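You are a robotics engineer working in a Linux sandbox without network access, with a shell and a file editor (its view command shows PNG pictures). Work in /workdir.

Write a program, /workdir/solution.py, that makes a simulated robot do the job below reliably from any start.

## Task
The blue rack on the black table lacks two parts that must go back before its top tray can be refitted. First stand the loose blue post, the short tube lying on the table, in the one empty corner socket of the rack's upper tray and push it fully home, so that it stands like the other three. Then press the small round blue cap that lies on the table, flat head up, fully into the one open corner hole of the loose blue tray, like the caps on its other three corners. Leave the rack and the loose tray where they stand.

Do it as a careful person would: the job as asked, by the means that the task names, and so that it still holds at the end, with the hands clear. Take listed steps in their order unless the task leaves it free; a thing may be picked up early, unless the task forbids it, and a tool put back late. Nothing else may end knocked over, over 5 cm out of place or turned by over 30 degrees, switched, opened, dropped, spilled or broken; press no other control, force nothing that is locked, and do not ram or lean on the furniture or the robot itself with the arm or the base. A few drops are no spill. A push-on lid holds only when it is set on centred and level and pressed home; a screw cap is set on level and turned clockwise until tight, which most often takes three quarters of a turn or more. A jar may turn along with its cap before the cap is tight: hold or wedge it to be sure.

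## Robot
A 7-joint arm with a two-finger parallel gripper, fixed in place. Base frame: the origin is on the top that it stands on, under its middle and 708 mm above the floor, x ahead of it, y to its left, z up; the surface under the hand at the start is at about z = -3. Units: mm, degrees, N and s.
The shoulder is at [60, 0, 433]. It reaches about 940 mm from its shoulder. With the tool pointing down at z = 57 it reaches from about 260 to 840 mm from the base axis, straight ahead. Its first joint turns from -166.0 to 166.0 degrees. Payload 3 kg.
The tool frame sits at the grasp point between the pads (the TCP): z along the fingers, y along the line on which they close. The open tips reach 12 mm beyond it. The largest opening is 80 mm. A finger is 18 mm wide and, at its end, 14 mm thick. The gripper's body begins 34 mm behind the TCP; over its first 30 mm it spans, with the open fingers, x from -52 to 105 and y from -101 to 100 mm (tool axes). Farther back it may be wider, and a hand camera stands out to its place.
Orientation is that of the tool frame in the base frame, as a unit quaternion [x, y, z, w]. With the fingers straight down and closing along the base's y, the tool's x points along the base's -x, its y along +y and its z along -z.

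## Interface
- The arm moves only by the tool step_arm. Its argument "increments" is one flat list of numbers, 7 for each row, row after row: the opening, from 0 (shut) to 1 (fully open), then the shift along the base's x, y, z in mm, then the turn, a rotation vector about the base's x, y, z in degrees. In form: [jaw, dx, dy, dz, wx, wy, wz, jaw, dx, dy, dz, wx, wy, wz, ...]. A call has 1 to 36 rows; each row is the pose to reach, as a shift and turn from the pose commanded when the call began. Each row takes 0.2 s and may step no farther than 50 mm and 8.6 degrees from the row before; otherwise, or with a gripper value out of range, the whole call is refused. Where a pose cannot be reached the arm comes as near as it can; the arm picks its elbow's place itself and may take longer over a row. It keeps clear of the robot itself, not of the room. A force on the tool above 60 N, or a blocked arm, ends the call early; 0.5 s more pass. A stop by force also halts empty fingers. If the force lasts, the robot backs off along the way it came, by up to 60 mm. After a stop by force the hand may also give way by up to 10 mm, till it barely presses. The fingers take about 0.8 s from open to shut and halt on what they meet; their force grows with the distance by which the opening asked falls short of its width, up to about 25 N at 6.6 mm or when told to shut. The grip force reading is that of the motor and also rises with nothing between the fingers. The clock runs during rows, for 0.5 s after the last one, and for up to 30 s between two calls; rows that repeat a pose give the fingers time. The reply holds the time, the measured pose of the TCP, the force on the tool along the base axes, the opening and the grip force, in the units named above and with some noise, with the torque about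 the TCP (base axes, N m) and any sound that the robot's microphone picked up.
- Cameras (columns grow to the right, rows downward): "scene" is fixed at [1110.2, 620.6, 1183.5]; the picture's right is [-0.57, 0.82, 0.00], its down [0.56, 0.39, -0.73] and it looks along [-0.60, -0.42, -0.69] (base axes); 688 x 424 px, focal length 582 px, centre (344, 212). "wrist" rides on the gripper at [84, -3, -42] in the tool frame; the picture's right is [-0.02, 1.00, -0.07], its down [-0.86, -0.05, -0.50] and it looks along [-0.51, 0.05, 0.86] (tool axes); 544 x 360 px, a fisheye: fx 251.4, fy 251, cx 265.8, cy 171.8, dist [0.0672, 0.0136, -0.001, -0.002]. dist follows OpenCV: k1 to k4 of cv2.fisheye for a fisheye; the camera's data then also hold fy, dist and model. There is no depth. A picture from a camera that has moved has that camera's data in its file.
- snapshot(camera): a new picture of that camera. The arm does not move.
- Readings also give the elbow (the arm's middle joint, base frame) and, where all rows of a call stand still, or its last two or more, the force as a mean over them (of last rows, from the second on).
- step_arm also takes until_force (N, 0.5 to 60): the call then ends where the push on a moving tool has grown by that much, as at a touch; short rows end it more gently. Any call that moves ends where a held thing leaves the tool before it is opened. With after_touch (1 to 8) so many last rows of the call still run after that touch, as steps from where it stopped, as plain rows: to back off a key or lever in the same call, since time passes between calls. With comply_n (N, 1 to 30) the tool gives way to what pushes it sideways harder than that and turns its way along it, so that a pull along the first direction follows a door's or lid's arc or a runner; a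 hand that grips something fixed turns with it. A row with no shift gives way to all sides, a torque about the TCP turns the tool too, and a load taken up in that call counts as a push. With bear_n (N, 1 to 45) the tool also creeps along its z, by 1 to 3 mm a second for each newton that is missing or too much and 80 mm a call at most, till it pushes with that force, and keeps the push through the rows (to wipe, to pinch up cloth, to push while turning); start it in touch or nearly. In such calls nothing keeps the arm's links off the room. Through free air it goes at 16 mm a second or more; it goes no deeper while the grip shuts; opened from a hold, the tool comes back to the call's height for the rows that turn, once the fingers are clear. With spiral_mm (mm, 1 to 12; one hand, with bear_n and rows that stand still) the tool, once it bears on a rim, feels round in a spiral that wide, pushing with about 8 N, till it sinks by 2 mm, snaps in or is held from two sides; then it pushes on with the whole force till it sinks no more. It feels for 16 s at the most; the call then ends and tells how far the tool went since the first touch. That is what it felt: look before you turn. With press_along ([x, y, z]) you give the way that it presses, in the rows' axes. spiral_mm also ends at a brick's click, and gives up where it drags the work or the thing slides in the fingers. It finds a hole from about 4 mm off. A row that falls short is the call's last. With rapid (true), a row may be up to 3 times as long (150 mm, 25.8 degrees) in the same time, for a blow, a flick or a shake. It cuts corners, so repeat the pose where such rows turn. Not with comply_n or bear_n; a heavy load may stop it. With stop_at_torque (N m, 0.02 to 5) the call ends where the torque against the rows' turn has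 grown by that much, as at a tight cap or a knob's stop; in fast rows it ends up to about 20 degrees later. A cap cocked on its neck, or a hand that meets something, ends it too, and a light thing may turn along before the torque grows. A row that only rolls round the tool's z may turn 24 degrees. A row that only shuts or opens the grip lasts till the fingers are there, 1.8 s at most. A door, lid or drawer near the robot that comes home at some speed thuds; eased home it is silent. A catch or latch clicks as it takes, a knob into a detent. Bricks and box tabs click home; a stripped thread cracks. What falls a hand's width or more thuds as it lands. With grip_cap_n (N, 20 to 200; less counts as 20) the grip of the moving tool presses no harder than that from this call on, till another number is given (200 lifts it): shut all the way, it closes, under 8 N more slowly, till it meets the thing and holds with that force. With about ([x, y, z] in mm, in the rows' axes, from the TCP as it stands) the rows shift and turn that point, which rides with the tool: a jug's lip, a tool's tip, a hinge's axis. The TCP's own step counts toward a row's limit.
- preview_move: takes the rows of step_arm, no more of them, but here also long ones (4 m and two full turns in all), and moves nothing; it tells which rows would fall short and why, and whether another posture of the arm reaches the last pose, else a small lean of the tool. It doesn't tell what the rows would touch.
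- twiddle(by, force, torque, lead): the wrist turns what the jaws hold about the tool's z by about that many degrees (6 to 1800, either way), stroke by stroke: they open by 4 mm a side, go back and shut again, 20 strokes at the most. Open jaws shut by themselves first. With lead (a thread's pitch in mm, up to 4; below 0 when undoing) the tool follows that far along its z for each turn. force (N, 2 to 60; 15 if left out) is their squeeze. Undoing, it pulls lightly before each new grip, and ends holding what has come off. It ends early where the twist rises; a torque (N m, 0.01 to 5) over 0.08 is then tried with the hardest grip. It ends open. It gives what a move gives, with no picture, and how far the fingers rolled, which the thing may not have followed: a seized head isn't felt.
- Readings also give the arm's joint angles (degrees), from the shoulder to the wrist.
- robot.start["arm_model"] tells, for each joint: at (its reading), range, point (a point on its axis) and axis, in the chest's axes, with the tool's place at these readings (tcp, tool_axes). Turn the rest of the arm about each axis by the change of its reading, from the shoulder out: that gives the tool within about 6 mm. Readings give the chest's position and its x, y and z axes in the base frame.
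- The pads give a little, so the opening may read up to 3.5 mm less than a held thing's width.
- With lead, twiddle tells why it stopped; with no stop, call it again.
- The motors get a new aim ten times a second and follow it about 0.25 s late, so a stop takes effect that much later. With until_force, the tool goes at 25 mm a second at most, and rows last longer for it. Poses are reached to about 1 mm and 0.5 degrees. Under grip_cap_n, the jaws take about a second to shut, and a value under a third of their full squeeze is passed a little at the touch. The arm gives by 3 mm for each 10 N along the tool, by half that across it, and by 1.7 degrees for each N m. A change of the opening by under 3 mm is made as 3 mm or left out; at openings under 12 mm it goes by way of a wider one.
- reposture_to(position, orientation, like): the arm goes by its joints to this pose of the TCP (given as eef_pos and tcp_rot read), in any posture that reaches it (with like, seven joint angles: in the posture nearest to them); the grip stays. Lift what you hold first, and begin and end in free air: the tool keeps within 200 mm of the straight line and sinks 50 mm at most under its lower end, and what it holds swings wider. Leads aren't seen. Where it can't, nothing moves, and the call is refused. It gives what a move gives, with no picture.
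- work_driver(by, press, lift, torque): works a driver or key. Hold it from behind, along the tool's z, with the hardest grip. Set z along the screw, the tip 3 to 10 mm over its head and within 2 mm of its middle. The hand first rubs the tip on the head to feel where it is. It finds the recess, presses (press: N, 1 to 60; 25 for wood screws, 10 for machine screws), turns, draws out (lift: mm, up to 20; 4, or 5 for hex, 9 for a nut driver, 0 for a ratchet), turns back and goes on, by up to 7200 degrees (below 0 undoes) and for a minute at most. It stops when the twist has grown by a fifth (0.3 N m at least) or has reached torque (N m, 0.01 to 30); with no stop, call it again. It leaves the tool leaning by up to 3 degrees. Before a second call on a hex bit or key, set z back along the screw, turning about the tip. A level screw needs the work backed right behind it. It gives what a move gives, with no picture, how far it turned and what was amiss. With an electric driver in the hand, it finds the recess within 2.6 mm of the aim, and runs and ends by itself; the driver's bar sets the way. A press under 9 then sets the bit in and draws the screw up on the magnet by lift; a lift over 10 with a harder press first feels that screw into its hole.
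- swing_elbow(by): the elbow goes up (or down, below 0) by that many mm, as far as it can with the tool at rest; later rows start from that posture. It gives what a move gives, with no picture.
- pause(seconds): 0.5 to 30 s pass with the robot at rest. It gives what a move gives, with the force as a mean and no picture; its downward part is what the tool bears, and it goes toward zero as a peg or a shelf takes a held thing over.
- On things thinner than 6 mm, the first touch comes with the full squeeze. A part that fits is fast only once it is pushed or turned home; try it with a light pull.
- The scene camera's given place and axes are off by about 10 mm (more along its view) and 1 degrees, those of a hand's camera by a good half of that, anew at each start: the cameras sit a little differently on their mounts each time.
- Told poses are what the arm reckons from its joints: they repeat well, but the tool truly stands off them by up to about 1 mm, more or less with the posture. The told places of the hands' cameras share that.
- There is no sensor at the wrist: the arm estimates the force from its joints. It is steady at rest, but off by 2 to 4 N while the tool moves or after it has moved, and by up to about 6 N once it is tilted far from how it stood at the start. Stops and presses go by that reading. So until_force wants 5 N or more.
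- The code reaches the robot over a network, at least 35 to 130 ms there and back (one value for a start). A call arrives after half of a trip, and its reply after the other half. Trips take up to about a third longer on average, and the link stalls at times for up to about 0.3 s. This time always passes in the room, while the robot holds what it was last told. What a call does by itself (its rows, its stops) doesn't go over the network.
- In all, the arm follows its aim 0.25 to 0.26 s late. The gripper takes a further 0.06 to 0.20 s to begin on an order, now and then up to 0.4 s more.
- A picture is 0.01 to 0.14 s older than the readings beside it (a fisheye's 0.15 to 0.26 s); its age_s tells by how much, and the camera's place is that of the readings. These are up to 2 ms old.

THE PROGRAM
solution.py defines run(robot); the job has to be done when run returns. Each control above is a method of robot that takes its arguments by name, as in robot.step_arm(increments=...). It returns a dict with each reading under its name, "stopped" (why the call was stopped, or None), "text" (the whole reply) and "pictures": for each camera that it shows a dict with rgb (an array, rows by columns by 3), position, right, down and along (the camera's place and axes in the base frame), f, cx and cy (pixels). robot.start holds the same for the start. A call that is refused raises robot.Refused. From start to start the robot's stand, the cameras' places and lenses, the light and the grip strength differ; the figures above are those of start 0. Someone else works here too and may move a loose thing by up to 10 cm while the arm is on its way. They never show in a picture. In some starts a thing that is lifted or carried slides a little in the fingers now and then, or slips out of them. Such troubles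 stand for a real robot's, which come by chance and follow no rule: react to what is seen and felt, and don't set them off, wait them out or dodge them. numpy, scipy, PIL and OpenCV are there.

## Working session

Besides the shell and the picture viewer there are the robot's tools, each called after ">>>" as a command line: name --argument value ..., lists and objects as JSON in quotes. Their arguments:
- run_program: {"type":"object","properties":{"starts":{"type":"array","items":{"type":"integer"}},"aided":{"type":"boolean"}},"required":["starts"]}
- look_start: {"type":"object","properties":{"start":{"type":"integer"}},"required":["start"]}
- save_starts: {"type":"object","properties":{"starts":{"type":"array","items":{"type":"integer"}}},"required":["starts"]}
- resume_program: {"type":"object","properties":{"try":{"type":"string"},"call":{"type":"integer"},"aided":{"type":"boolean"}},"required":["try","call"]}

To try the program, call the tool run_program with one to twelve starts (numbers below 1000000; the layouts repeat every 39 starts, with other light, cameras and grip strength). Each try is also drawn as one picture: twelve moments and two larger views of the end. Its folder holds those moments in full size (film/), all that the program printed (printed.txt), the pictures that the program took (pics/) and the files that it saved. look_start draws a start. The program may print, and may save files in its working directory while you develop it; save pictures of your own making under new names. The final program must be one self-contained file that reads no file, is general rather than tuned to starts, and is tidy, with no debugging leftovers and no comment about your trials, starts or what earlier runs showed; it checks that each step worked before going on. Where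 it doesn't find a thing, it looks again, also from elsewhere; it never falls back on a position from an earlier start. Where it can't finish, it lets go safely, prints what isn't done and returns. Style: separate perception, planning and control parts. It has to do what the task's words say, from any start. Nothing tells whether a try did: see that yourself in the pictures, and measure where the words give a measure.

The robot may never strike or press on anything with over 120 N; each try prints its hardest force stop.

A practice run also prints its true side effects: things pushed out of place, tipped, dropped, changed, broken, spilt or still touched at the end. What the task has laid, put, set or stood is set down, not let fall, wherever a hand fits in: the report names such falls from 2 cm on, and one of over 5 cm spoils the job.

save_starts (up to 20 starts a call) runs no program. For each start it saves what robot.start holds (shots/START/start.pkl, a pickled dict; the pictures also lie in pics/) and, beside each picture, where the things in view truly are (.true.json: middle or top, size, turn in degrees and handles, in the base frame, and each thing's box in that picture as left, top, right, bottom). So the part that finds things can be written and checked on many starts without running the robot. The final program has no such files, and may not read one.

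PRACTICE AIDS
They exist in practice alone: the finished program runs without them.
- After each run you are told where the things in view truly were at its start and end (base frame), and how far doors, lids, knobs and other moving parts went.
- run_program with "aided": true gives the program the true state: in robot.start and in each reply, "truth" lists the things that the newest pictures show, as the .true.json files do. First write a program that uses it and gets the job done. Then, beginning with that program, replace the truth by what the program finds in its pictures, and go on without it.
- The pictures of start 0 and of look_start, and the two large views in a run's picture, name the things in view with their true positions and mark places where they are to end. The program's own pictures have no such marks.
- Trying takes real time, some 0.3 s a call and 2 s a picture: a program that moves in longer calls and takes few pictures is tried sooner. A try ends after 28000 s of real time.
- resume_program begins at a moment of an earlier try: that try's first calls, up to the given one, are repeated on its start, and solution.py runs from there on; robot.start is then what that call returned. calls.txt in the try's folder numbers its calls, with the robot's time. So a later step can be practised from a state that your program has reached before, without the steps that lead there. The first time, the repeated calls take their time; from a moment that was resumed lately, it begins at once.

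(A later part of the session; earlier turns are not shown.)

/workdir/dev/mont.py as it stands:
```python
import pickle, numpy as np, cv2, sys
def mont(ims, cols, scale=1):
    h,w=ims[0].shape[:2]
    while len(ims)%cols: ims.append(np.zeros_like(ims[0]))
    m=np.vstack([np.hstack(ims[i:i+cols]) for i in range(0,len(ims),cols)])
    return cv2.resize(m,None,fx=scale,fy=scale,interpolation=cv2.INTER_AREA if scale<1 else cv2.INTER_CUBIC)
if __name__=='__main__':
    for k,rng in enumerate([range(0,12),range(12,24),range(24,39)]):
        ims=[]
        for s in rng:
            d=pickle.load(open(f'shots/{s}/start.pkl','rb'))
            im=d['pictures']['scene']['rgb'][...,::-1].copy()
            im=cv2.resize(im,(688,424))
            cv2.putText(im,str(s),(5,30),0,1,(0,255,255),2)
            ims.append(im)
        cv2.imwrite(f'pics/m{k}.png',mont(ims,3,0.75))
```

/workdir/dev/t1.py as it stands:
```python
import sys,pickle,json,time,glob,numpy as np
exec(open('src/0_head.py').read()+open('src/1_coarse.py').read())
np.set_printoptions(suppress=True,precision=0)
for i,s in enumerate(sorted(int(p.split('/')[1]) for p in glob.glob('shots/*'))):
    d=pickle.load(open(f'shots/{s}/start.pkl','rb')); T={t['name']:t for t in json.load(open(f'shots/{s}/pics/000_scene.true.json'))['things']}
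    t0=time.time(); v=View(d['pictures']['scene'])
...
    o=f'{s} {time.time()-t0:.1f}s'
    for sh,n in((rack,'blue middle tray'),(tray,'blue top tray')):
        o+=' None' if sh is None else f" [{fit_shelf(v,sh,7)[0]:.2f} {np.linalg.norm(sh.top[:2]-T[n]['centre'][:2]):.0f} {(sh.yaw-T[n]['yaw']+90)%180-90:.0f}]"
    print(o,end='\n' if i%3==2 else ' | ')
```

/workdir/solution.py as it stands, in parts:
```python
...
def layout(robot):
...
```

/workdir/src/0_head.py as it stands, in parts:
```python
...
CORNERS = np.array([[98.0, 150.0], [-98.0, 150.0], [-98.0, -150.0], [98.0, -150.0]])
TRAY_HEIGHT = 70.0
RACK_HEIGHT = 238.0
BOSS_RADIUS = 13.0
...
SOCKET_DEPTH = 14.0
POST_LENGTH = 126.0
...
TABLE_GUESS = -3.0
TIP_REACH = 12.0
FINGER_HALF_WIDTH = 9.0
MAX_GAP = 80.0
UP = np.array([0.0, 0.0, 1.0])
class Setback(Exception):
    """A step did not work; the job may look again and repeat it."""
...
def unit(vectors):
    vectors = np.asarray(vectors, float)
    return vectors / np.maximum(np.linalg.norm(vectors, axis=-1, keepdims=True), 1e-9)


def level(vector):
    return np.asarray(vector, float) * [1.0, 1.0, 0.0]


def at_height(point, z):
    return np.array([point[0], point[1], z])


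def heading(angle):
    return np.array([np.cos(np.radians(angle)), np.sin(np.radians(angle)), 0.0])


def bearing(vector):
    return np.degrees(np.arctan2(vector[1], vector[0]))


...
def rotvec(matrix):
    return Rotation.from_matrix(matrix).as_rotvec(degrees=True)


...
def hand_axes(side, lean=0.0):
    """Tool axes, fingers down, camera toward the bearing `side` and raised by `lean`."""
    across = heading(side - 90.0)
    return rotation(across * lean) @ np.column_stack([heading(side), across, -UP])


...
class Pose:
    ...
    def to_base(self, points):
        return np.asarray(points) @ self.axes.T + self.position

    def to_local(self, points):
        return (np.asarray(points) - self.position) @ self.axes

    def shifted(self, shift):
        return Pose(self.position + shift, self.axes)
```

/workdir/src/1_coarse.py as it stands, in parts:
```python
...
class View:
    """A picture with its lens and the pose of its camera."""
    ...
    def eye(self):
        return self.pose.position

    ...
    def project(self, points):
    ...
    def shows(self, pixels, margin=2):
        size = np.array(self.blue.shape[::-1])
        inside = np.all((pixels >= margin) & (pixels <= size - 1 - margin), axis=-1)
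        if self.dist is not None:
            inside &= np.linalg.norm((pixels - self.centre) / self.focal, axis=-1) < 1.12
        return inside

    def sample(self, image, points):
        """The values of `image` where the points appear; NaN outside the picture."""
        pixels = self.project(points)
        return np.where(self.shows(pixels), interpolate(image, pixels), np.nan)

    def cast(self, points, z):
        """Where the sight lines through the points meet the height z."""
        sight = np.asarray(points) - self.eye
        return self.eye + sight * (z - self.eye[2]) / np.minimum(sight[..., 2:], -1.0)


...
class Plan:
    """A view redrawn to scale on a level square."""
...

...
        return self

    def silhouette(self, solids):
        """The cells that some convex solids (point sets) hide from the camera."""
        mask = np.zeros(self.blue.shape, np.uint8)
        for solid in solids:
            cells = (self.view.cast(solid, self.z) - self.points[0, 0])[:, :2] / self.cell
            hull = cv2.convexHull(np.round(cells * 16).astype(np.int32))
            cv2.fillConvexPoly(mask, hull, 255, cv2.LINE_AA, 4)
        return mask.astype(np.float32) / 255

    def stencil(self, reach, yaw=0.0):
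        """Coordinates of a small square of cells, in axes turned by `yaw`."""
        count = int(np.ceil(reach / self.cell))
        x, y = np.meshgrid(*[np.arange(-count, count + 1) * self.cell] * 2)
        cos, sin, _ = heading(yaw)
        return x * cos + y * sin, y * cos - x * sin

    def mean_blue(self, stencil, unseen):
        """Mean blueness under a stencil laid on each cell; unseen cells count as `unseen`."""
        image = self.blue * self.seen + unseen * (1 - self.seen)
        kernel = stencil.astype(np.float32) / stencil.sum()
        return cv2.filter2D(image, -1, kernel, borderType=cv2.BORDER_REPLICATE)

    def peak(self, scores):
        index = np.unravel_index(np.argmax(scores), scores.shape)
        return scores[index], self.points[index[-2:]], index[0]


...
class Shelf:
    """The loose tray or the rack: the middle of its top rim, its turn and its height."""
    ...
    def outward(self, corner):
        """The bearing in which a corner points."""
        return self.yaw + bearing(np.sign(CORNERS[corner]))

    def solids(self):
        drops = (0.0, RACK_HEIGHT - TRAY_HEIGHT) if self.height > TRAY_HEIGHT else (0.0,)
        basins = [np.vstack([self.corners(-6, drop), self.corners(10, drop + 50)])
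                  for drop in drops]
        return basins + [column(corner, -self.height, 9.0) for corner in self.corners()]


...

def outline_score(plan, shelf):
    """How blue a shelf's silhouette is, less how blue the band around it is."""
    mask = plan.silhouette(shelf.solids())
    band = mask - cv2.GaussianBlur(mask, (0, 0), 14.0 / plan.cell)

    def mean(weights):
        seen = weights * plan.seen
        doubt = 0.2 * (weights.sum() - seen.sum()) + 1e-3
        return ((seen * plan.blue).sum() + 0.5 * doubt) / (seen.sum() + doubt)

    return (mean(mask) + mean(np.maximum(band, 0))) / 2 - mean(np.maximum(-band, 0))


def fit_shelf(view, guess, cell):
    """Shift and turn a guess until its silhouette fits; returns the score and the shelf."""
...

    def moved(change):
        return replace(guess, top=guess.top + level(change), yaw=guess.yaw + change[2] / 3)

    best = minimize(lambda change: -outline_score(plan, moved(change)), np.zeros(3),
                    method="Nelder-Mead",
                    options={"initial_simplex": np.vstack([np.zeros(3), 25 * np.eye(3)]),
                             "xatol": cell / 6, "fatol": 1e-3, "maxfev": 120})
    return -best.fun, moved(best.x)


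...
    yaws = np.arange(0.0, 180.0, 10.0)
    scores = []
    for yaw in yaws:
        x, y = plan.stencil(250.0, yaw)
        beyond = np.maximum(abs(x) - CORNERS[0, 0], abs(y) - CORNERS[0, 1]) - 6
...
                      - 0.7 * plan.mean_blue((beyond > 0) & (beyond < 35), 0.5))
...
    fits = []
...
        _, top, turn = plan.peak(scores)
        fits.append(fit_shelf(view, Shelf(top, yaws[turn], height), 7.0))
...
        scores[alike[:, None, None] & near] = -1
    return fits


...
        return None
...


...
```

View /workdir/pics/v.png

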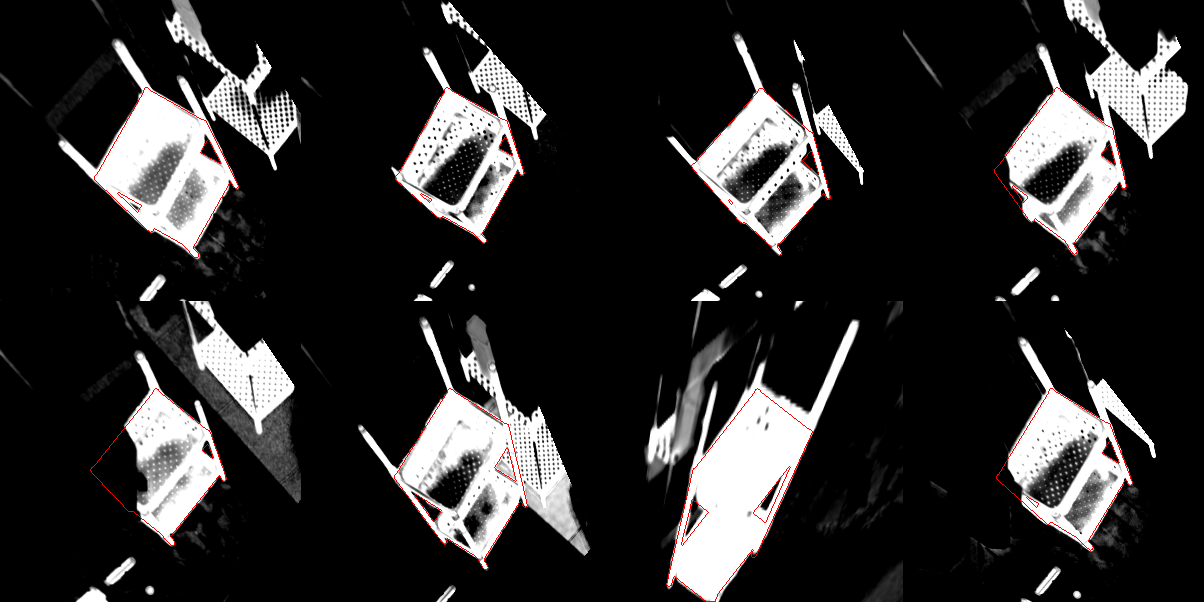

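```bash
cd /workdir; python3 - <<'E'
s=open('src/1_coarse.py').read()
s=s.replace('''    def silhouette(self, solids):''','''    def without_pale(self):
        """Count glare and the white arm, which may both hide blue, as hardly seen."""
        pale = self.view.sample(self.view.rgb.min(axis=2), self.points) > 95
        self.seen[pale & (self.blue < 0.7)] = 0.1
        return self

    def silhouette(self, solids):''')
s=s.replace("plan = Plan(view, guess.top, 450.0, cell)","plan = Plan(view, guess.top, 450.0, cell).without_pale()")
i=s.index('def find_shelf')
s=s[:i]+'''def shelf_candidates(view, table, height):
    """Scored matches for a shelf of that height within the arm's reach."""
    plan = Plan(view, np.array([300.0, 0.0, table + height]), 850.0, 10.0).without_pale()
    yaws = np.arange(0.0, 180.0, 10.0)
    scores = []
    for yaw in yaws:
        x, y = plan.stencil(250.0, yaw)
        beyond = np.maximum(abs(x) - CORNERS[0, 0], abs(y) - CORNERS[0, 1]) - 6
        scores.append(plan.mean_blue((beyond < 0) & (beyond > -45), 0.6)
                      - 0.7 * plan.mean_blue((beyond > 0) & (beyond < 35), 0.5))
    scores = np.array(scores) - (np.linalg.norm(level(plan.points), axis=-1) > 900)
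    fits = []
    for _ in range(10):
        _, top, turn = plan.peak(scores)
        fits.append(fit_shelf(view, Shelf(top, yaws[turn], height), 7.0))
        alike = abs((yaws - yaws[turn] + 90) % 180 - 90) < 45
        near = np.linalg.norm(plan.points - top, axis=-1) < 110
        scores[alike[:, None, None] & near] = -1
    return fits


def find_shelves(view, table):
    """The rack and the loose tray that best explain a picture, or None."""
    trays = shelf_candidates(view, table, TRAY_HEIGHT)
    pairs = [(rack_score + tray_score, rack, tray)
             for rack_score, rack in shelf_candidates(view, table, RACK_HEIGHT)
             for tray_score, tray in trays
             if min(rack_score, tray_score) > 0.42 and stand_apart(view, rack, tray)]
    if not pairs:
        return None
    _, rack, tray = max(pairs, key=lambda pair: pair[0])
    return fit_shelf(view, rack, 3.0)[1], fit_shelf(view, tray, 3.0)[1]


def stand_apart(view, rack, tray):
    """False where both matches lie on the same blue patch."""
    tiers = view.cast([rack.top, at_height(rack.top, tray.top[2])], tray.top[2])
    return np.linalg.norm(tiers - tray.top, axis=1).min() > 2 * CORNERS[0, 0]


'''
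open('src/1_coarse.py','w').write(s)
s=open('dev/t1.py').read()
s=s.replace("rack=find_shelf(v,-3,RACK_HEIGHT); tray=find_shelf(v,-3,TRAY_HEIGHT,rack)","rack,tray=find_shelves(v,-3) or (None,None)").replace("sh.score","fit_shelf(v,sh,7)[0]")
open('dev/t1.py','w').write(s)
E
python3 dev/t1.py
```

```text
0 1.1s [0.77 13 -0] [0.85 10 -1] | 1 1.1s [0.84 22 0] [0.86 26 -0] | 2 1.1s [0.82 3 -1] [0.87 9 -1]
3 1.1s [0.70 17 -0] [0.89 15 -0] | 4 1.1s [0.69 19 -1] [0.87 9 -1] | 5 1.1s [0.73 10 1] [0.86 9 0]
6 1.1s [0.80 11 1] [0.92 6 1] | 7 1.1s [0.75 23 -0] [0.91 17 -1] | 8 1.1s [0.82 30 -1] [0.89 36 -1]
9 1.1s [0.81 23 1] [0.91 27 -1] | 10 1.1s [0.80 5 0] [0.85 18 1] | 11 1.1s [0.72 15 0] [0.81 7 1]
12 1.1s [0.84 12 -1] [0.91 20 -0] | 13 1.1s [0.90 15 0] [0.85 26 -0] | 14 1.2s [0.82 22 2] [0.80 9 1]
15 1.1s [0.77 21 1] [0.81 21 0] | 16 1.2s [0.88 8 1] [0.91 12 0] | 17 1.2s [0.69 26 2] [0.79 14 0]
18 1.1s [0.76 14 1] [0.85 9 -0] | 19 1.1s [0.79 20 1] [0.83 25 0] | 20 1.1s [0.71 16 0] [0.91 14 -0]
21 1.1s [0.80 12 -0] [0.87 15 -0] | 22 1.1s [0.78 19 1] [0.81 34 1] | 23 1.0s [0.78 27 -1] [0.86 36 0]
24 1.1s [0.82 15 1] [0.88 8 0] | 25 1.1s [0.82 12 -1] [0.84 19 -1] | 26 1.2s [0.82 19 2] [0.84 26 2]
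27 1.2s [0.74 2 0] [0.88 7 -0] | 28 1.1s [0.65 39 1] [0.88 34 1] | 29 1.2s [0.81 5 0] [0.86 14 1]
30 1.2s [0.76 33 1] [0.89 25 1] | 31 1.2s [0.46 596 10] [0.44 627 -8] | 32 1.3s [0.70 19 0] [0.90 14 -0]
33 1.3s [0.84 7 0] [0.83 14 -0] | 34 1.3s [0.85 20 -0] [0.90 24 -0] | 35 1.2s [0.72 27 -0] [0.87 17 -1]
36 1.2s [0.74 19 -1] [0.78 39 -1] | 37 1.2s [0.77 3 0] [0.81 10 1] | 38 1.2s [0.59 27 -1] [0.90 14 -1]
39 1.1s [0.75 22 -1] [0.87 21 -1] | 50 1.1s [0.80 16 2] [0.85 20 0] | 89 1.1s [0.76 18 -2] [0.80 35 -1]
1000 1.1s [0.84 23 -1] [0.76 31 0] | 50011 1.2s [0.80 18 0] [0.84 6 0] | 
```

```bash
cd /workdir; python3 - <<'E'
s=open('src/1_coarse.py').read()
i=s.index('def outline_score'); j=s.index('def fit_shelf')
s=s[:i]+'''def outline_weights(plan, shelf):
    """Weights for a shelf's silhouette and for the band around it."""
    mask = plan.silhouette(shelf.solids())
    band = mask - cv2.GaussianBlur(mask, (0, 0), 14.0 / plan.cell)
    return 0.1 * mask + np.maximum(band, 0), np.maximum(-band, 0)


def outline_score(plan, shelf):
    """How blue a shelf's silhouette is, less how blue the band around it is."""
    def mean(weights):
        seen = weights * plan.seen
        doubt = 0.2 * (weights.sum() - seen.sum()) + 1e-3
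        return ((seen * plan.blue).sum() + 0.5 * doubt) / (seen.sum() + doubt)

    inside, around = outline_weights(plan, shelf)
    return mean(inside) - mean(around)


'''+s[j:]
i=s.index('def shelf_candidates'); j=s.index('def find_shelves')
s=s[:i]+'''def search_shelf(view, near, height, radius):
    """The score and pose of the best shelf of any turn whose top lies around `near`."""
    plan = Plan(view, near, 450.0 + radius, 10.0).without_pale()
    yaws = np.arange(0.0, 180.0, 10.0)
    scores = []
    for yaw in yaws:
        inside, around = outline_weights(plan, Shelf(near, yaw, height))
        scores.append(plan.mean_blue(inside, 0.6) - plan.mean_blue(around, 0.4))
    too_far = np.linalg.norm(plan.points - near, axis=-1) > radius
    _, top, turn = plan.peak(np.array(scores) - too_far)
    return fit_shelf(view, Shelf(top, yaws[turn], height), 7.0)


def shelf_candidates(view, table, height):
    """Scored matches for a shelf of that height within the arm's reach."""
    spots = [np.array([x, y, table + height])
             for x in range(0, 900, 280) for y in range(-700, 701, 280)]
    return [search_shelf(view, spot, height, 200.0) for spot in spots
            if np.hypot(*spot[:2]) < 950 and view.shows(view.project(spot), margin=-100)]


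'''+s[j:]
s=s.replace("> 0.42 and","> 0.52 and").replace("/ stencil.sum()","/ max(stencil.sum(), 1e-6)")
open('src/1_coarse.py','w').write(s)
E
python3 dev/t1.py
```

```text
0 5.1s [0.76 12 0] [0.85 9 -1] | 1 4.9s [0.85 22 0] [0.87 26 0] | 2 4.8s [0.83 4 -1] [0.88 9 -1]
3 4.4s [0.72 17 -0] [0.90 14 -0] | 4 4.5s [0.68 20 -0] [0.87 9 -1] | 5 5.1s [0.74 11 1] [0.86 10 -0]
6 4.7s [0.80 11 1] [0.92 7 1] | 7 4.6s [0.74 23 -0] [0.91 16 -0] | 8 5.3s [0.84 29 -1] [0.89 36 -1]
9 4.0s [0.81 23 1] [0.92 27 -1] | 10 4.6s [0.81 6 -0] [0.86 18 1] | 11 4.2s [0.75 15 0] [0.82 8 1]
12 4.2s [0.84 12 -1] [0.92 20 -0] | 13 5.0s [0.90 14 0] [0.85 26 -0] | 14 5.1s [0.82 22 2] [0.80 9 1]
15 4.8s [0.77 21 0] [0.82 21 0] | 16 4.2s [0.89 8 0] [0.89 13 0] | 17 5.1s [0.69 26 2] [0.80 17 -1]
18 4.9s [0.77 14 1] [0.85 9 -0] | 19 5.2s [0.81 20 1] [0.84 26 0] | 20 4.6s [0.71 16 1] [0.91 14 -0]
21 5.1s [0.81 12 -0] [0.88 15 -0] | 22 4.6s [0.80 19 1] [0.81 34 1] | 23 4.3s [0.79 27 -1] [0.87 36 0]
24 4.1s [0.84 15 0] [0.89 8 0] | 25 4.7s [0.82 13 -1] [0.84 19 -1] | 26 4.8s [0.83 19 2] [0.85 26 2]
27 5.0s [0.74 2 0] [0.87 7 -0] | 28 4.6s [0.65 40 1] [0.88 34 1] | 29 3.9s [0.82 6 0] [0.86 14 1]
30 4.6s [0.78 33 1] [0.89 24 1] | 31 4.9s [0.68 8 0] [0.78 25 1] | 32 3.9s [0.72 18 -0] [0.91 14 0]
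33 5.3s [0.84 7 -0] [0.84 13 -0] | 34 4.6s [0.85 20 -0] [0.91 24 -0] | 35 4.8s [0.72 26 -0] [0.87 16 -1]
36 4.7s [0.75 19 -1] [0.79 39 -2] | 37 4.1s [0.80 4 0] [0.82 10 1] | 38 4.5s [0.59 27 -1] [0.90 15 -1]
39 4.2s [0.77 22 -1] [0.88 22 -1] | 50 4.5s [0.81 15 2] [0.85 20 0] | 89 4.6s [0.77 18 -2] [0.81 36 -1]
1000 4.8s [0.84 22 -1] [0.75 30 0] | 50011 5.2s [0.80 17 0] [0.85 5 0] | 
```

```bash
cd /workdir; cat > src/3_plan.py <<'E'
# --------------------------------------------------------------------------
# Planning: free room
# --------------------------------------------------------------------------

def box_points(low, high, spacing=18.0):
    ticks = [np.linspace(a, b, int(np.ceil((b - a) / spacing)) + 1) for a, b in zip(low, high)]
    return np.stack(np.meshgrid(*ticks), axis=-1).reshape(-1, 3)


# The gripper's body, its plug, its camera and the wrist, in tool axes.
HAND_POINTS = np.vstack([box_points((-28, -101, -95), (28, 101, -34)),
                         box_points((-52, -25, -95), (-28, 25, -34)),
                         box_points((28, -28, -85), (110, 28, -34)),
                         box_points((-42, -42, -290), (42, 42, -95), 28.0)])


def finger_points(gap):
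    finger = box_points((-FINGER_HALF_WIDTH, gap / 2, -34),
                        (FINGER_HALF_WIDTH, gap / 2 + 16, TIP_REACH), 9.0)
    return np.vstack([finger, finger * [1, -1, 1]])


@dataclass
class Block:
    """An upright box that stands on the table: the pose of its top and its half widths."""
    top: Pose
    half: tuple

    def distance(self, points):
        local = self.top.to_local(points)
        beyond = np.column_stack([abs(local[:, :2]) - self.half, local[:, 2]])
        outside = np.linalg.norm(np.maximum(beyond, 0), axis=1)
        return (outside + np.minimum(beyond.max(axis=1), 0)).min()


ROBOT_STAND = Block(Pose(np.array([-22.0, 22.0, 100.0]), np.eye(3)), (192.0, 192.0))


@dataclass
class Layout:
    """What is known of the work place."""
    table: float
    rack: Shelf
    tray: Shelf
    socket: int = None

    def blocks(self):
        shelves = [Block(shelf.frame, CORNERS[0] + BOSS_RADIUS)
                   for shelf in (self.rack, self.tray)]
        posts = [Block(Pose(corner + UP * (POST_LENGTH - SOCKET_DEPTH), np.eye(3)), (10, 10))
                 for index, corner in enumerate(self.rack.corners()) if index != self.socket]
        return shelves + posts + [ROBOT_STAND]

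    def clearance(self, points):
        return min(block.distance(points) for block in self.blocks())

    def rack_front(self):
        """The middle and outward normal of the rack's side that faces the loose tray."""
        corners = self.rack.corners()
        middles = (corners + np.roll(corners, 1, axis=0)) / 2
        normals = unit(middles - self.rack.top)
        side = np.argmax(normals @ (self.tray.top - self.rack.top))
        return middles[side], normals[side]

    def before_rack(self, points):
        """How far points keep from the room beside and behind the rack, which is not surveyed."""
        middle, normal = self.rack_front()
        return (points - middle) @ normal

    def work_spot(self):
        return at_height((self.rack.top + self.tray.top) / 2, self.table)


# --------------------------------------------------------------------------
# Planning: postures and routes
# --------------------------------------------------------------------------

class Kinematics:
    """The arm's model, with a choice of posture that keeps the joints off their limits."""

    def __init__(self, start):
        model = start["arm_model"]
        chest = Pose(np.array(start["chest position"]), np.array(start["chest axes"]).T)
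        self.home = np.array(model["at"])
        self.low, self.high = np.array(model["range"]).T
        self.pivots = chest.to_base(model["point"])
        axes = unit(model["axis"]) @ chest.axes.T
        self.cross = np.array([np.cross(np.eye(3), axis) for axis in axes])
        self.tool = Pose(chest.to_base(model["tcp"]), chest.axes @ np.array(model["tool_axes"]).T)

    def forward(self, joints):
        """The tool's pose and the elbow's place."""
        angles = np.radians(joints - self.home)[:, None, None]
        turns = (np.eye(3) + np.sin(angles) * self.cross
                 + (1 - np.cos(angles)) * self.cross @ self.cross)
        axes, shift, pivots = np.eye(3), np.zeros(3), []
        for turn, pivot in zip(turns, self.pivots):
            pivots.append(axes @ pivot + shift)
            axes = axes @ turn
            shift = pivots[-1] - axes @ pivot
        return Pose(axes @ self.tool.position + shift, axes @ self.tool.axes), pivots[3]

    def toward_base(self, point):
        return bearing(self.pivots[0] - point)

    def solve(self, pose, layout, seed, near, pull):
        """The cost and joints of a good posture for a pose, drawn toward the joints `near`."""
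        middle, normal = layout.rack_front()

        def residuals(joints):
            tool, elbow = self.forward(joints)
            margin = np.minimum(joints - self.low, self.high - joints)
            return np.concatenate([
                tool.position - pose.position, 200 * (tool.axes - pose.axes).ravel(),
                np.maximum(24 - margin, 0) / 7, (joints - near) * pull,
                [(800 - elbow[2]) / 300, max(170 - (elbow - middle) @ normal, 0) / 30]])

        fit = least_squares(residuals, np.clip(seed, self.low + 1, self.high - 1),
                            bounds=(self.low, self.high), ftol=1e-3, max_nfev=60)
        return fit.cost, fit.x

    def posture(self, pose, layout, joints):
        """The cost and joints of the best posture for a pose, coming from `joints`."""
        facing = bearing(pose.position - self.pivots[0])
        seeds = [joints] + [np.array([facing, 25, 0, 140, twist, 25, roll])
                            for twist in (-90, 0, 90) for roll in (-130, 40)]
        return min((self.solve(pose, layout, seed, joints, 1 / 150) for seed in seeds),
                   key=lambda fit: fit[0])

    def nearest(self, pose, layout, joints):
        return self.solve(pose, layout, joints, joints, 1 / 20)[1]


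def route_clearance(kinematics, layout, postures, load):
    """The least room that the hand and its load have while the joints run through the postures."""
    points = np.vstack([HAND_POINTS, load])
    least = np.inf
    for first, last in zip(postures, postures[1:]):
        for joints in np.linspace(first, last, 3 + int(abs(last - first).max() / 3)):
            swept = kinematics.forward(joints)[0].to_base(points)
            least = min(least, layout.clearance(swept), swept[:, 2].min() - layout.table)
    return least


def plan_route(kinematics, layout, joints, goal, goal_joints, load):
    """Stops (pose, joints) that lead to the goal clear of the rack, the tray and the table."""
    here = kinematics.forward(joints)[0]
    halfway_joints = (joints + goal_joints) / 2
    halfway = Pose((here.position + goal.position) / 2, kinematics.forward(halfway_joints)[0].axes)
    at_ends = [route_clearance(kinematics, layout, [end, end], load)
               for end in (joints, goal_joints)]
    wanted = min(35.0, min(at_ends) - 4)

    def raised(pose, near, z):
        stop = Pose(at_height(pose.position, max(z, pose.position[2])), pose.axes)
        return stop, kinematics.nearest(stop, layout, near)

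    def detours():
        yield []
        yield [raised(halfway, halfway_joints, layout.table)]
        for z in layout.table + np.array([200.0, 320.0, 440.0, 520.0]):
            stops = [raised(here, joints, z), raised(halfway, halfway_joints, z),
                     raised(goal, goal_joints, z)]
            yield from (stops[:1], stops[2:], stops[1:2], stops[::2], stops)

    for detour in detours():
        route = detour + [(goal, goal_joints)]
        postures = [joints] + [posture for _, posture in route]
        if route_clearance(kinematics, layout, postures, load) >= wanted:
            return route
    raise Setback("there is no clear way for the arm")


def aim_camera(camera, target, axes, distance, ahead=(0.0, 0.0)):
    """The tool pose with these axes at which the hand camera sees the target from `distance`,
    `ahead` degrees right of and below the middle of its picture."""
    sight = unit([*np.tan(np.radians(ahead)), 1.0])
    return Pose(target - axes @ camera.to_base(sight * distance), axes)


E
cat > src/4_control.py <<'E'
# --------------------------------------------------------------------------
# Control
# --------------------------------------------------------------------------

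class Arm:
    """Moves the robot and keeps its last reading."""

    MAX_ROWS = 36

    def __init__(self, robot):
        self.robot = robot
        self.reading = robot.start
        self.kinematics = Kinematics(robot.start)
        self.opening = MAX_GAP

    @property
    def pose(self):
        return Pose(np.array(self.reading["eef_pos"], float),
                    Rotation.from_quat(self.reading["tcp_rot"]).as_matrix())

    @property
    def joints(self):
        return np.array(self.reading["joint angles"], float)

    @property
    def gap(self):
        return self.reading["finger_gap"]

    @property
    def height(self):
        return self.reading["eef_pos"][2]

    def step(self, shift, turn=(0.0, 0.0, 0.0), stride=30.0, rest=0, **options):
        """Shift and turn the tool in even rows, then rest; tells why it was stopped, if it was."""
        change = np.concatenate([shift, turn])
        left = max(1, int(np.ceil(max(np.linalg.norm(shift) / stride, np.linalg.norm(turn) / 6))))
        change = change / left
        while left:
            count = min(left, self.MAX_ROWS - rest)
            left -= count
            steps = list(range(1, count + 1)) + [count] * (0 if left else rest)
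            rows = [[self.opening / MAX_GAP, *(change * step)] for step in steps]
            self.reading = self.robot.step_arm(increments=np.ravel(rows).tolist(), **options)
            if self.reading["stopped"]:
                break
        return self.reading["stopped"]

    def move(self, goal, stride=30.0, rest=0):
        """Go straight to a pose through free air."""
        here = self.pose
        stopped = self.step(goal.position - here.position, rotvec(goal.axes @ here.axes.T),
                            stride, rest)
        if stopped:
            raise Setback(stopped)
        if np.linalg.norm(goal.position - self.pose.position) > 10:
            raise Setback("the arm cannot reach a pose")

    def settle(self, goal, tolerance=0.35):
        """Go to a pose and correct what the arm falls short by."""
        for _ in range(3):
            self.move(goal, rest=1)
            if np.linalg.norm(level(goal.position - self.pose.position)) < tolerance:
                break

    def travel(self, goal, layout, load=(), suited_to=None):
        """Go to a pose around the obstacles, in a posture that suits the work that follows."""
        joints = self.kinematics.posture(suited_to or goal, layout, self.joints)[1]
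        if suited_to:
            joints = self.kinematics.nearest(goal, layout, joints)
        load = np.vstack([finger_points(self.gap), np.reshape(load, (-1, 3))])
        for pose, like in plan_route(self.kinematics, layout, self.joints, goal, joints, load):
            try:
                self.reading = self.robot.reposture_to(
                    position=pose.position.tolist(), like=like.tolist(),
                    orientation=Rotation.from_matrix(pose.axes).as_quat().tolist())
            except self.robot.Refused as refusal:
                raise Setback(f"a move was refused: {refusal}") from refusal
            if self.reading["stopped"]:
                raise Setback(self.reading["stopped"])

    def set_gap(self, gap):
        self.opening = gap
        self.step(np.zeros(3))

    def feel_down(self, distance, force, stride=1.5):
        """Sink until the push has grown by `force`; tells whether it did."""
        return bool(self.step(-UP * distance, stride=stride, until_force=force))

    def picture(self, camera):
        """A picture taken with the arm at rest."""
        self.reading = self.robot.pause(seconds=0.5)
        return self.robot.snapshot(camera=camera)["pictures"][camera]


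E
cat > dev/log.py <<'E'

# ---- development wrapper
import pickle, time as _time
np.set_printoptions(suppress=True, precision=1, linewidth=200)
SHOTS=[]
class Spy:
    def __init__(s, robot):
        s._r=robot; s.start=robot.start; s.Refused=robot.Refused; s.last=robot.start; s.tag=''; s.log=open('log.txt','w'); s.n=0
    def __getattr__(s,name):
        f=getattr(s._r,name)
        def call(**kw):
            s.n+=1
            try: r=f(**kw)
            except s.Refused as e:
                print(s.n,name,'REFUSED',e,kw,file=s.log,flush=True); raise
            if name=='snapshot':
                SHOTS.append(dict(tag=s.tag or str(s.n),n=s.n,reply=r,last={k:v for k,v in s.last.items() if k!='pictures'})); print(s.n,'snap',s.tag,file=s.log,flush=True)
            else:
                s.last=r
                ex={k:(np.round(v).astype(int).tolist() if k=='like' else v) for k,v in kw.items() if k not in('increments','position','orientation','seconds')}
                if 'increments' in kw: ex['d']=np.round(kw['increments'][-6:-3],1).tolist()
                print(s.n,name[:5],r['time'],r['eef_pos'],'F',r['contact_force'],'g',r['finger_gap'],'q',np.round(r['joint angles']).astype(int).tolist(),ex,(r['stopped'] or '')[:75],file=s.log,flush=True)
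            return r
        return call
_run=run
def run(robot):
    spy=Spy(robot)
    try: _run(spy)
    finally:
        pickle.dump(SHOTS,open('shots.pkl','wb')); pickle.dump(robot.start,open('start.pkl','wb'))
E
cat > dev/e4.py <<'E'
def run(robot):
    arm=Arm(robot)
    rack,tray=find_shelves(View(robot.start['pictures']['scene']),TABLE_GUESS)
    T=robot.start['truth']
    t=[t for t in T if t['name']=='blue top tray'][0]; r=[t for t in T if t['name']=='blue middle tray'][0]
    d=np.array(r['centre'])-t['centre']; yaw=bearing(d)-bearing([200,594]); table=t['centre'][2]-35
    o=at_height(t['centre'],table); W=lambda x,y,z:o+x*heading(yaw)+y*heading(yaw+90)+z*UP
    L=Layout(table,Shelf(W(200,594,238),yaw-9.3,238),Shelf(W(0,0,70),yaw,70),2)
    told=View(robot.start['pictures']['wrist']).told; P=arm.pose
    cam=Pose(P.to_local(told.position),P.axes.T@told.axes)
    def snap(tag): robot.tag=tag; arm.picture('wrist')
    if L.before_rack(P.position)<150: arm.step(heading(yaw-135)*100)
    arm.travel(aim_camera(cam,W(70,290,0),hand_axes(yaw-15,30),500),L); snap('over')
    S=L.rack.corners()[2]; base=arm.kinematics.toward_base(S)
    for i,(side,lean,dist,ahead) in enumerate([(0,20,200,(0,0)),(0,10,105,(0,5)),(-80,10,105,(0,5)),(-80,-15,130,(0,-15)),(90,10,105,(0,5)),(170,10,105,(0,5)),(170,10,230,(25,0))]):
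        arm.travel(aim_camera(cam,S,hand_axes(base+side,lean),dist+15,ahead),L); snap(f'sock{i}')
    C=W(0,290,10); base=arm.kinematics.toward_base(C)
    for i,(side,lean,dist,ahead) in enumerate([(90,10,170,(0,-10)),(0,30,170,(25,0)),(0,0,150,(0,-15)),(-80,10,170,(0,-10))]):
        arm.travel(aim_camera(cam,C,hand_axes(base+side,lean),dist,ahead),L); snap(f'cap{i}')
    G=Pose(W(120,277,15),hand_axes(yaw-90,15)); arm.set_gap(44)
    arm.travel(G.shifted(UP*70),L,suited_to=G); snap('pre')
    arm.move(G.shifted(UP*6)); arm.feel_down(14,6); arm.step(UP*1.0); snap('open'); arm.set_gap(0); snap('shut')
    end=arm.pose.to_local(W(120,194,9.8)); ax=arm.pose.axes.T@heading(yaw+90); load=end+np.outer(np.linspace(0,126,8),ax)
    arm.move(G.shifted(UP*80)); snap('lift')
    A=hand_axes(L.rack.outward(2),-75); I=Pose(S-A@end,A)
    arm.travel(I.shifted(UP*90),L,load,suited_to=I); snap('hover')
    A2=hand_axes(L.rack.outward(2),-50)
    for s in (-1,1):
        arm.move(Pose(S+UP*35+A[:,1]*30*s-A2@end,A2)); snap(f'st{s}')
    arm.settle(I.shifted(UP*12)); snap('low')
E
cat > dev/build.sh <<'E'
#!/bin/bash
# usage: build.sh [job file] ; with the development wrapper
cd /workdir; cat src/0_head.py src/1_coarse.py $(ls src/2_*.py 2>/dev/null) src/3_*.py src/4_control.py "${@:-src/5_job.py}" dev/log.py > solution.py; python3 -m py_compile solution.py
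E
chmod +x dev/build.sh; dev/build.sh dev/e4.py
```

```text
(no output)
```

>>> run_program --starts '[13,21,17,28]' --aided true

```text
start 13: the program crashed; ended at 64 s after 53 calls; force stops 0; side effects: blue post5 is still touched; picture: runs/010_start13/film.png
truly, at the start (base frame, mm): blue middle tray middle [453.0, -185.0, 196.0], turned -142.0 degrees; blue top tray middle [158.0, 368.0, 28.0], turned -133.0 degrees; blue post middle [284.0, -126.0, 280.0], turned -142.0 degrees; long black post middle [228.0, -220.0, 482.0], turned -130.0 degrees; blue post middle [622.0, -244.0, 280.0], turned -142.0 degrees; blue post middle [439.0, -6.0, 112.0], turned -142.0 degrees; blue post middle [466.0, -363.0, 280.0], turned -142.0 degrees; blue post middle [284.0, -126.0, 112.0], turned -142.0 degrees; long black post middle [456.0, -409.0, 482.0], turned -130.0 degrees; black middle tray middle [293.0, -373.0, 306.0], turned -130.0 degrees; short black post middle [228.0, -220.0, 165.0], turned -130.0 degrees; black top tray middle [293.0, -373.0, 658.0], turned -130.0 degrees; long black post middle [130.0, -338.0, 482.0], turned -130.0 degrees; blue bottom tray middle [453.0, -185.0, 28.0], turned -142.0 degrees; blue post middle [622.0, -244.0, 112.0], turned -142.0 degrees; short black post middle [456.0, -409.0, 165.0], turned -130.0 degrees
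truly, at the end (base frame, mm): blue middle tray middle [453.0, -185.0, 196.0], turned -142.0 degrees; blue top tray middle [158.0, 368.0, 28.0], turned -133.0 degrees; blue post middle [263.0, 105.0, 82.0], turned -133.0 degrees; blue corner cap middle [369.0, 169.0, -2.0], turned -133.0 degrees; blue post middle [439.0, -6.0, 112.0], turned -142.0 degrees; blue corner cap middle [334.0, 337.0, 60.0], turned -133.0 degrees; blue post middle [284.0, -126.0, 280.0], turned -142.0 degrees; short black post middle [228.0, -220.0, 165.0], turned -130.0 degrees; blue bottom tray middle [453.0, -185.0, 28.0], turned -142.0 degrees; blue corner cap middle [-19.0, 400.0, 60.0], turned -133.0 degrees
Traceback (most recent call last):
  File "solution.py", line 571, in travel
    self.reading = self.robot.reposture_to(
                   ~~~~~~~~~~~~~~~~~~~~~~~^
  File "solution.py", line 635, in call
    try: r=f(**kw)
           ~^^^^^^
Refused: it found no way there; nothing moved

The above exception was the direct cause of the following exception:

Traceback (most recent call last):
  File "solution.py", line 650, in run
    try: _run(spy)
         ~~~~^^^^^
  File "solution.py", line 618, in run
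    arm.travel(I.shifted(UP*90),L,load,suited_to=I); snap('hover')
    ~~~~~~~~~~^^^^^^^^^^^^^^^^^^^^^^^^^^^^^^^^^^^^^
  File "solution.py", line 575, in travel
    raise Setback(f"a move was refused: {refusal}") from refusal
<run_path>.Setback: a move was refused: it found no way there; nothing moved

start 21: the program ran to its end; ended at 76 s after 65 calls; force stops 0; side effects: blue post5 is still touched; picture: runs/010_start21/film.png
truly, at the start (base frame, mm): blue middle tray middle [547.0, -290.0, 194.0], turned -148.0 degrees; blue top tray middle [309.0, 290.0, 26.0], turned -139.0 degrees; long black post middle [320.0, -302.0, 480.0], turned -135.0 degrees; blue post middle [385.0, -214.0, 278.0], turned -148.0 degrees; black corner cap middle [320.0, -302.0, 685.0], turned -135.0 degrees; long black post middle [211.0, -410.0, 480.0], turned -135.0 degrees; black middle tray middle [369.0, -462.0, 304.0], turned -135.0 degrees; short black post middle [320.0, -302.0, 163.0], turned -135.0 degrees; black top tray middle [369.0, -462.0, 656.0], turned -135.0 degrees; black corner cap middle [211.0, -410.0, 685.0], turned -135.0 degrees; blue post middle [385.0, -214.0, 110.0], turned -148.0 degrees; long black post middle [528.0, -513.0, 480.0], turned -135.0 degrees; blue post middle [543.0, -469.0, 278.0], turned -148.0 degrees; short black post middle [211.0, -410.0, 163.0], turned -135.0 degrees; blue post middle [552.0, -111.0, 110.0], turned -148.0 degrees; black corner cap middle [528.0, -513.0, 685.0], turned -135.0 degrees
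truly, at the end (base frame, mm): blue middle tray middle [547.0, -290.0, 194.0], turned -148.0 degrees; blue top tray middle [309.0, 290.0, 26.0], turned -139.0 degrees; blue post middle [551.0, -112.0, 304.0], turned 160.0 degrees; blue post middle [385.0, -214.0, 278.0], turned -148.0 degrees; blue post middle [552.0, -111.0, 110.0], turned -148.0 degrees; blue post middle [385.0, -214.0, 110.0], turned -148.0 degrees; blue post middle [710.0, -366.0, 278.0], turned -148.0 degrees; long black post middle [320.0, -302.0, 480.0], turned -135.0 degrees; short black post middle [320.0, -302.0, 163.0], turned -135.0 degrees; blue bottom tray middle [547.0, -290.0, 26.0], turned -148.0 degrees; blue post middle [543.0, -469.0, 278.0], turned -148.0 degrees; blue post middle [710.0, -366.0, 110.0], turned -148.0 degrees; blue corner cap middle [499.0, 71.0, -3.0], turned -139.0 degrees; black middle tray middle [369.0, -462.0, 304.0], turned -135.0 degrees; blue post middle [543.0, -469.0, 110.0], turned -148.0 degrees; long black post middle [528.0, -513.0, 480.0], turned -135.0 degrees

start 17: the program ran to its end; ended at 79 s after 67 calls; force stops 0; side effects: blue post5 is still touched; picture: runs/010_start17/film.png
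truly, at the start (base frame, mm): blue middle tray middle [605.0, -190.0, 199.0], turned -144.0 degrees; blue top tray middle [329.0, 373.0, 31.0], turned -135.0 degrees; blue post middle [438.0, -125.0, 283.0], turned -144.0 degrees; long black post middle [379.0, -217.0, 485.0], turned -132.0 degrees; black middle tray middle [438.0, -373.0, 309.0], turned -132.0 degrees; blue post middle [612.0, -369.0, 283.0], turned -144.0 degrees; short black post middle [379.0, -217.0, 168.0], turned -132.0 degrees; blue post middle [438.0, -125.0, 115.0], turned -144.0 degrees; blue post middle [772.0, -255.0, 283.0], turned -144.0 degrees; long black post middle [600.0, -414.0, 485.0], turned -132.0 degrees; blue post middle [597.0, -11.0, 115.0], turned -144.0 degrees; long black post middle [277.0, -332.0, 485.0], turned -132.0 degrees; short black post middle [600.0, -414.0, 168.0], turned -132.0 degrees; blue bottom tray middle [605.0, -190.0, 31.0], turned -144.0 degrees; blue post middle [612.0, -369.0, 115.0], turned -144.0 degrees; short black post middle [277.0, -332.0, 168.0], turned -132.0 degrees
truly, at the end (base frame, mm): blue middle tray middle [605.0, -190.0, 199.0], turned -144.0 degrees; blue top tray middle [329.0, 373.0, 31.0], turned -135.0 degrees; blue post middle [598.0, -13.0, 308.0], turned 175.0 degrees; blue post middle [438.0, -125.0, 283.0], turned -144.0 degrees; blue post middle [597.0, -11.0, 115.0], turned -144.0 degrees; blue post middle [438.0, -125.0, 115.0], turned -144.0 degrees; blue post middle [772.0, -255.0, 283.0], turned -144.0 degrees; long black post middle [379.0, -217.0, 485.0], turned -132.0 degrees; short black post middle [379.0, -217.0, 168.0], turned -132.0 degrees; blue bottom tray middle [605.0, -190.0, 31.0], turned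 -144.0 degrees; blue post middle [612.0, -369.0, 283.0], turned -144.0 degrees; blue post middle [772.0, -255.0, 115.0], turned -144.0 degrees; blue corner cap middle [533.0, 166.0, 1.0], turned -135.0 degrees; black middle tray middle [438.0, -373.0, 309.0], turned -132.0 degrees; long black post middle [600.0, -414.0, 485.0], turned -132.0 degrees; short black post middle [600.0, -414.0, 168.0], turned -132.0 degrees

start 28: the program crashed; ended at 63 s after 54 calls; force stops 0; side effects: blue post5 is still touched; picture: runs/010_start28/film.png
truly, at the start (base frame, mm): blue middle tray middle [216.0, -541.0, 194.0], turned 171.0 degrees; blue top tray middle [418.0, 52.0, 26.0], turned 180.0 degrees; long black post middle [55.0, -696.0, 480.0], turned -177.0 degrees; blue post middle [95.0, -673.0, 278.0], turned 171.0 degrees; long black post middle [-99.0, -705.0, 480.0], turned -177.0 degrees; black middle tray middle [-31.0, -553.0, 304.0], turned -177.0 degrees; blue post middle [288.0, -705.0, 278.0], turned 171.0 degrees; long black post middle [37.0, -401.0, 480.0], turned -177.0 degrees; short black post middle [55.0, -696.0, 163.0], turned -177.0 degrees; blue post middle [144.0, -377.0, 278.0], turned 171.0 degrees; long black post middle [-117.0, -410.0, 480.0], turned -177.0 degrees; short black post middle [-99.0, -705.0, 163.0], turned -177.0 degrees; blue post middle [288.0, -705.0, 110.0], turned 171.0 degrees; short black post middle [37.0, -401.0, 163.0], turned -177.0 degrees; blue post middle [144.0, -377.0, 110.0], turned 171.0 degrees; blue bottom tray middle [216.0, -541.0, 26.0], turned 171.0 degrees
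truly, at the end (base frame, mm): blue middle tray middle [213.0, -541.0, 194.0], turned 171.0 degrees; blue top tray middle [418.0, 52.0, 26.0], turned 180.0 degrees; blue post middle [297.0, -204.0, 81.0], turned 180.0 degrees; blue corner cap middle [417.0, -238.0, -4.0], turned 180.0 degrees; blue post middle [332.0, -407.0, 110.0], turned 171.0 degrees; blue corner cap middle [516.0, -98.0, 58.0], turned 180.0 degrees; blue post middle [138.0, -378.0, 278.0], turned 171.0 degrees; blue bottom tray middle [213.0, -541.0, 26.0], turned 171.0 degrees; blue corner cap middle [321.0, 203.0, 58.0], turned 180.0 degrees
Traceback (most recent call last):
  File "solution.py", line 571, in travel
    self.reading = self.robot.reposture_to(
                   ~~~~~~~~~~~~~~~~~~~~~~~^
  File "solution.py", line 635, in call
    try: r=f(**kw)
           ~^^^^^^
Refused: it found no way there; nothing moved

The above exception was the direct cause of the following exception:

Traceback (most recent call last):
  File "solution.py", line 650, in run
    try: _run(spy)
         ~~~~^^^^^
  File "solution.py", line 618, in run
    arm.travel(I.shifted(UP*90),L,load,suited_to=I); snap('hover')
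    ~~~~~~~~~~^^^^^^^^^^^^^^^^^^^^^^^^^^^^^^^^^^^^^
  File "solution.py", line 575, in travel
    raise Setback(f"a move was refused: {refusal}") from refusal
<run_path>.Setback: a move was refused: it found no way there; nothing moved
```

```bash
cd /workdir; grep -v "pause\|snap" runs/010_start28/log.txt | cut -c1-330 | sed 's/ F \[[^]]*\]//; s/, /,/g'; tail -3 runs/010_start13/log.txt | cut -c1-400|tail -1; grep repos runs/010_start21/log.txt | tail -3| sed 's/ F \[[^]]*\]//; s/, /,/g'
python3 - <<'E'
import pickle
for s in pickle.load(open('runs/010_start28/shots.pkl','rb')):
    print(s['tag'],[t['centre'][0] for t in s['reply']['truth'] if t['name']=='blue middle tray'],end=' ')
E
python3 - <<'E'
import sys,pickle,cv2,numpy as np
sys.path.insert(0,'/workdir/dev')
from mont import mont
ims=[]
for s in pickle.load(open('/workdir/runs/010_start21/shots.pkl','rb')):
    im=s['reply']['pictures']['wrist']['rgb'][...,::-1].copy(); cv2.putText(im,s['tag'],(5,25),0,1,(0,255,255),2); ims.append(im)
cv2.imwrite('/workdir/pics/v.png',mont(ims,5,.6))
E
```

```text
1 step_ 6.7 [192.4,-590.1,434.9] g 80.1 q [-67,10,-11,106,2,65,-79] {'d': [71.0,70.5,0.0]} 
2 repos 8.8 [323.0,-264.1,403.1] g 80.1 q [-52,-12,13,134,-10,85,-22] {'like': [-53,-12,13,134,-10,85,-22]} 
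5 repos 12.0 [323.1,-416.9,360.5] g 80.1 q [-60,7,3,118,-1,75,-1] {'like': [-61,7,3,118,-1,75,-1]} 
8 repos 15.3 [334.2,-424.8,269.6] g 80.1 q [-59,11,2,128,-1,51,-1] {'like': [-60,11,3,128,-1,50,-1]} 
11 repos 18.7 [321.0,-408.7,269.1] g 80.1 q [-55,6,-4,138,16,40,64] {'like': [-58,6,-2,138,16,40,64]} 
14 repos 21.7 [321.3,-402.8,320.7] g 80.1 q [-83,-3,30,140,-20,42,98] {'like': [-88,-3,35,140,-20,42,97]} 
17 repos 27.5 [352.7,-412.8,269.0] g 80.1 q [-98,12,45,134,-28,42,-66] {'like': [-103,13,50,134,-30,42,-64]} 
20 repos 30.4 [347.7,-404.0,269.3] g 80.1 q [-117,12,62,139,-30,35,-105] {'like': [-119,13,64,139,-32,36,-104]} 
21 repos 31.9 [343.5,-395.2,269.1] g 80.1 q [-136,18,78,144,-41,29,-138] {'like': [-137,18,79,144,-41,28,-138]} 
24 repos 34.3 [460.1,-388.1,356.8] g 80.1 q [-121,15,79,128,-28,43,-138] {'like': [-121,15,78,128,-27,42,-138]} 
27 repos 38.7 [444.5,-226.7,101.9] g 80.1 q [-59,31,23,138,-62,25,-36] {'like': [-61,31,25,138,-63,26,-35]} 
30 repos 41.7 [390.6,-323.3,65.7] g 80.1 q [-57,43,13,116,-18,53,4] {'like': [-56,42,13,117,-18,53,4]} 
33 repos 44.7 [430.8,-266.3,92.4] g 80.1 q [-45,30,6,141,-19,10,12] {'like': [-45,30,6,141,-19,10,12]} 
36 repos 47.6 [391.2,-253.7,102.0] g 80.1 q [-52,26,13,147,21,11,53] {'like': [-53,26,14,147,19,11,55]} 
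39 step_ 49.9 [391.2,-253.7,101.9] g 44.0 q [-52,26,13,147,21,11,53] {'d': [0.0,0.0,0.0]} 
40 repos 51.7 [297.0,-224.3,76.1] g 44.0 q [-54,26,10,155,33,12,14] {'like': [-54,26,11,155,32,12,14]} 
43 step_ 53.9 [297.1,-224.7,12.0] g 44.0 q [-57,40,13,148,34,4,10] {'d': [-0.1,-0.2,-64.1]} 
44 step_ 55.9 [297.2,-224.5,5.3] g 44.0 q [-57,42,13,148,34,3,10] {'until_force': 6,'d': [-0.0,-0.0,-14.0]} stopped in row 7: the force on the tool changed by as much as was asked; th
45 step_ 56.7 [297.0,-224.6,6.4] g 44.0 q [-57,42,13,148,34,3,10] {'d': [0.0,0.0,1.0]} 
48 step_ 59.4 [297.0,-224.6,6.3] g 17.9 q [-57,42,13,148,34,3,10] {'d': [0.0,0.0,0.0]} 
51 step_ 61.6 [296.9,-223.5,86.2] g 17.9 q [-52,24,9,156,32,14,14] {'d': [0.0,0.0,79.7]} 
54 reposture_to REFUSED it found no way there; nothing moved {'position': [297.06305285700194,-224.30632031494724,431.0],'like': [-57.17444925867939,-32.99672893842523,7.459345035858569,148.6198307011676,13.65492375299108,76.56879318469876,33.97424545450352],'orientation': [0.7007645083188491,0.7013042422494954,0.091
53 reposture_to REFUSED it found no way there; nothing moved {'position': [277.85021364755573, 89.54673727940832, 313.0], 'like': [-13.07222450834803, -51.49338318603335, 32.294893638626725, 173.9999991839365, 38.81965468361483, 69.30002202848416, 30.14729941291499], 'orientation': [0.3668402495808137, 0.9212741208364478, 0.04727789068038912, -0.12019578452395721]}
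39 repos 50.4 [399.5,1.9,75.6] g 44.1 q [3,27,1,151,46,16,6] {'like': [3,26,1,151,46,16,7]} 
53 repos 64.4 [476.7,-51.6,311.2] g 18.1 q [66,16,-66,128,-6,76,71] {'like': [67,18,-68,128,-5,76,70]} 
54 repos 66.8 [552.2,-105.6,402.2] g 18.1 q [84,74,-88,126,-1,61,95] {'like': [84,73,-88,127,-1,61,95]} 
over [216.0] sock0 [216.0] sock1 [216.0] sock2 [216.0] sock3 [216.0] sock4 [216.0] sock5 [216.0] sock6 [216.0] cap0 [216.0] cap1 [213.0] cap2 [213.0] cap3 [213.0] pre [213.0] open [213.0] shut [213.0] lift [213.0] 
```

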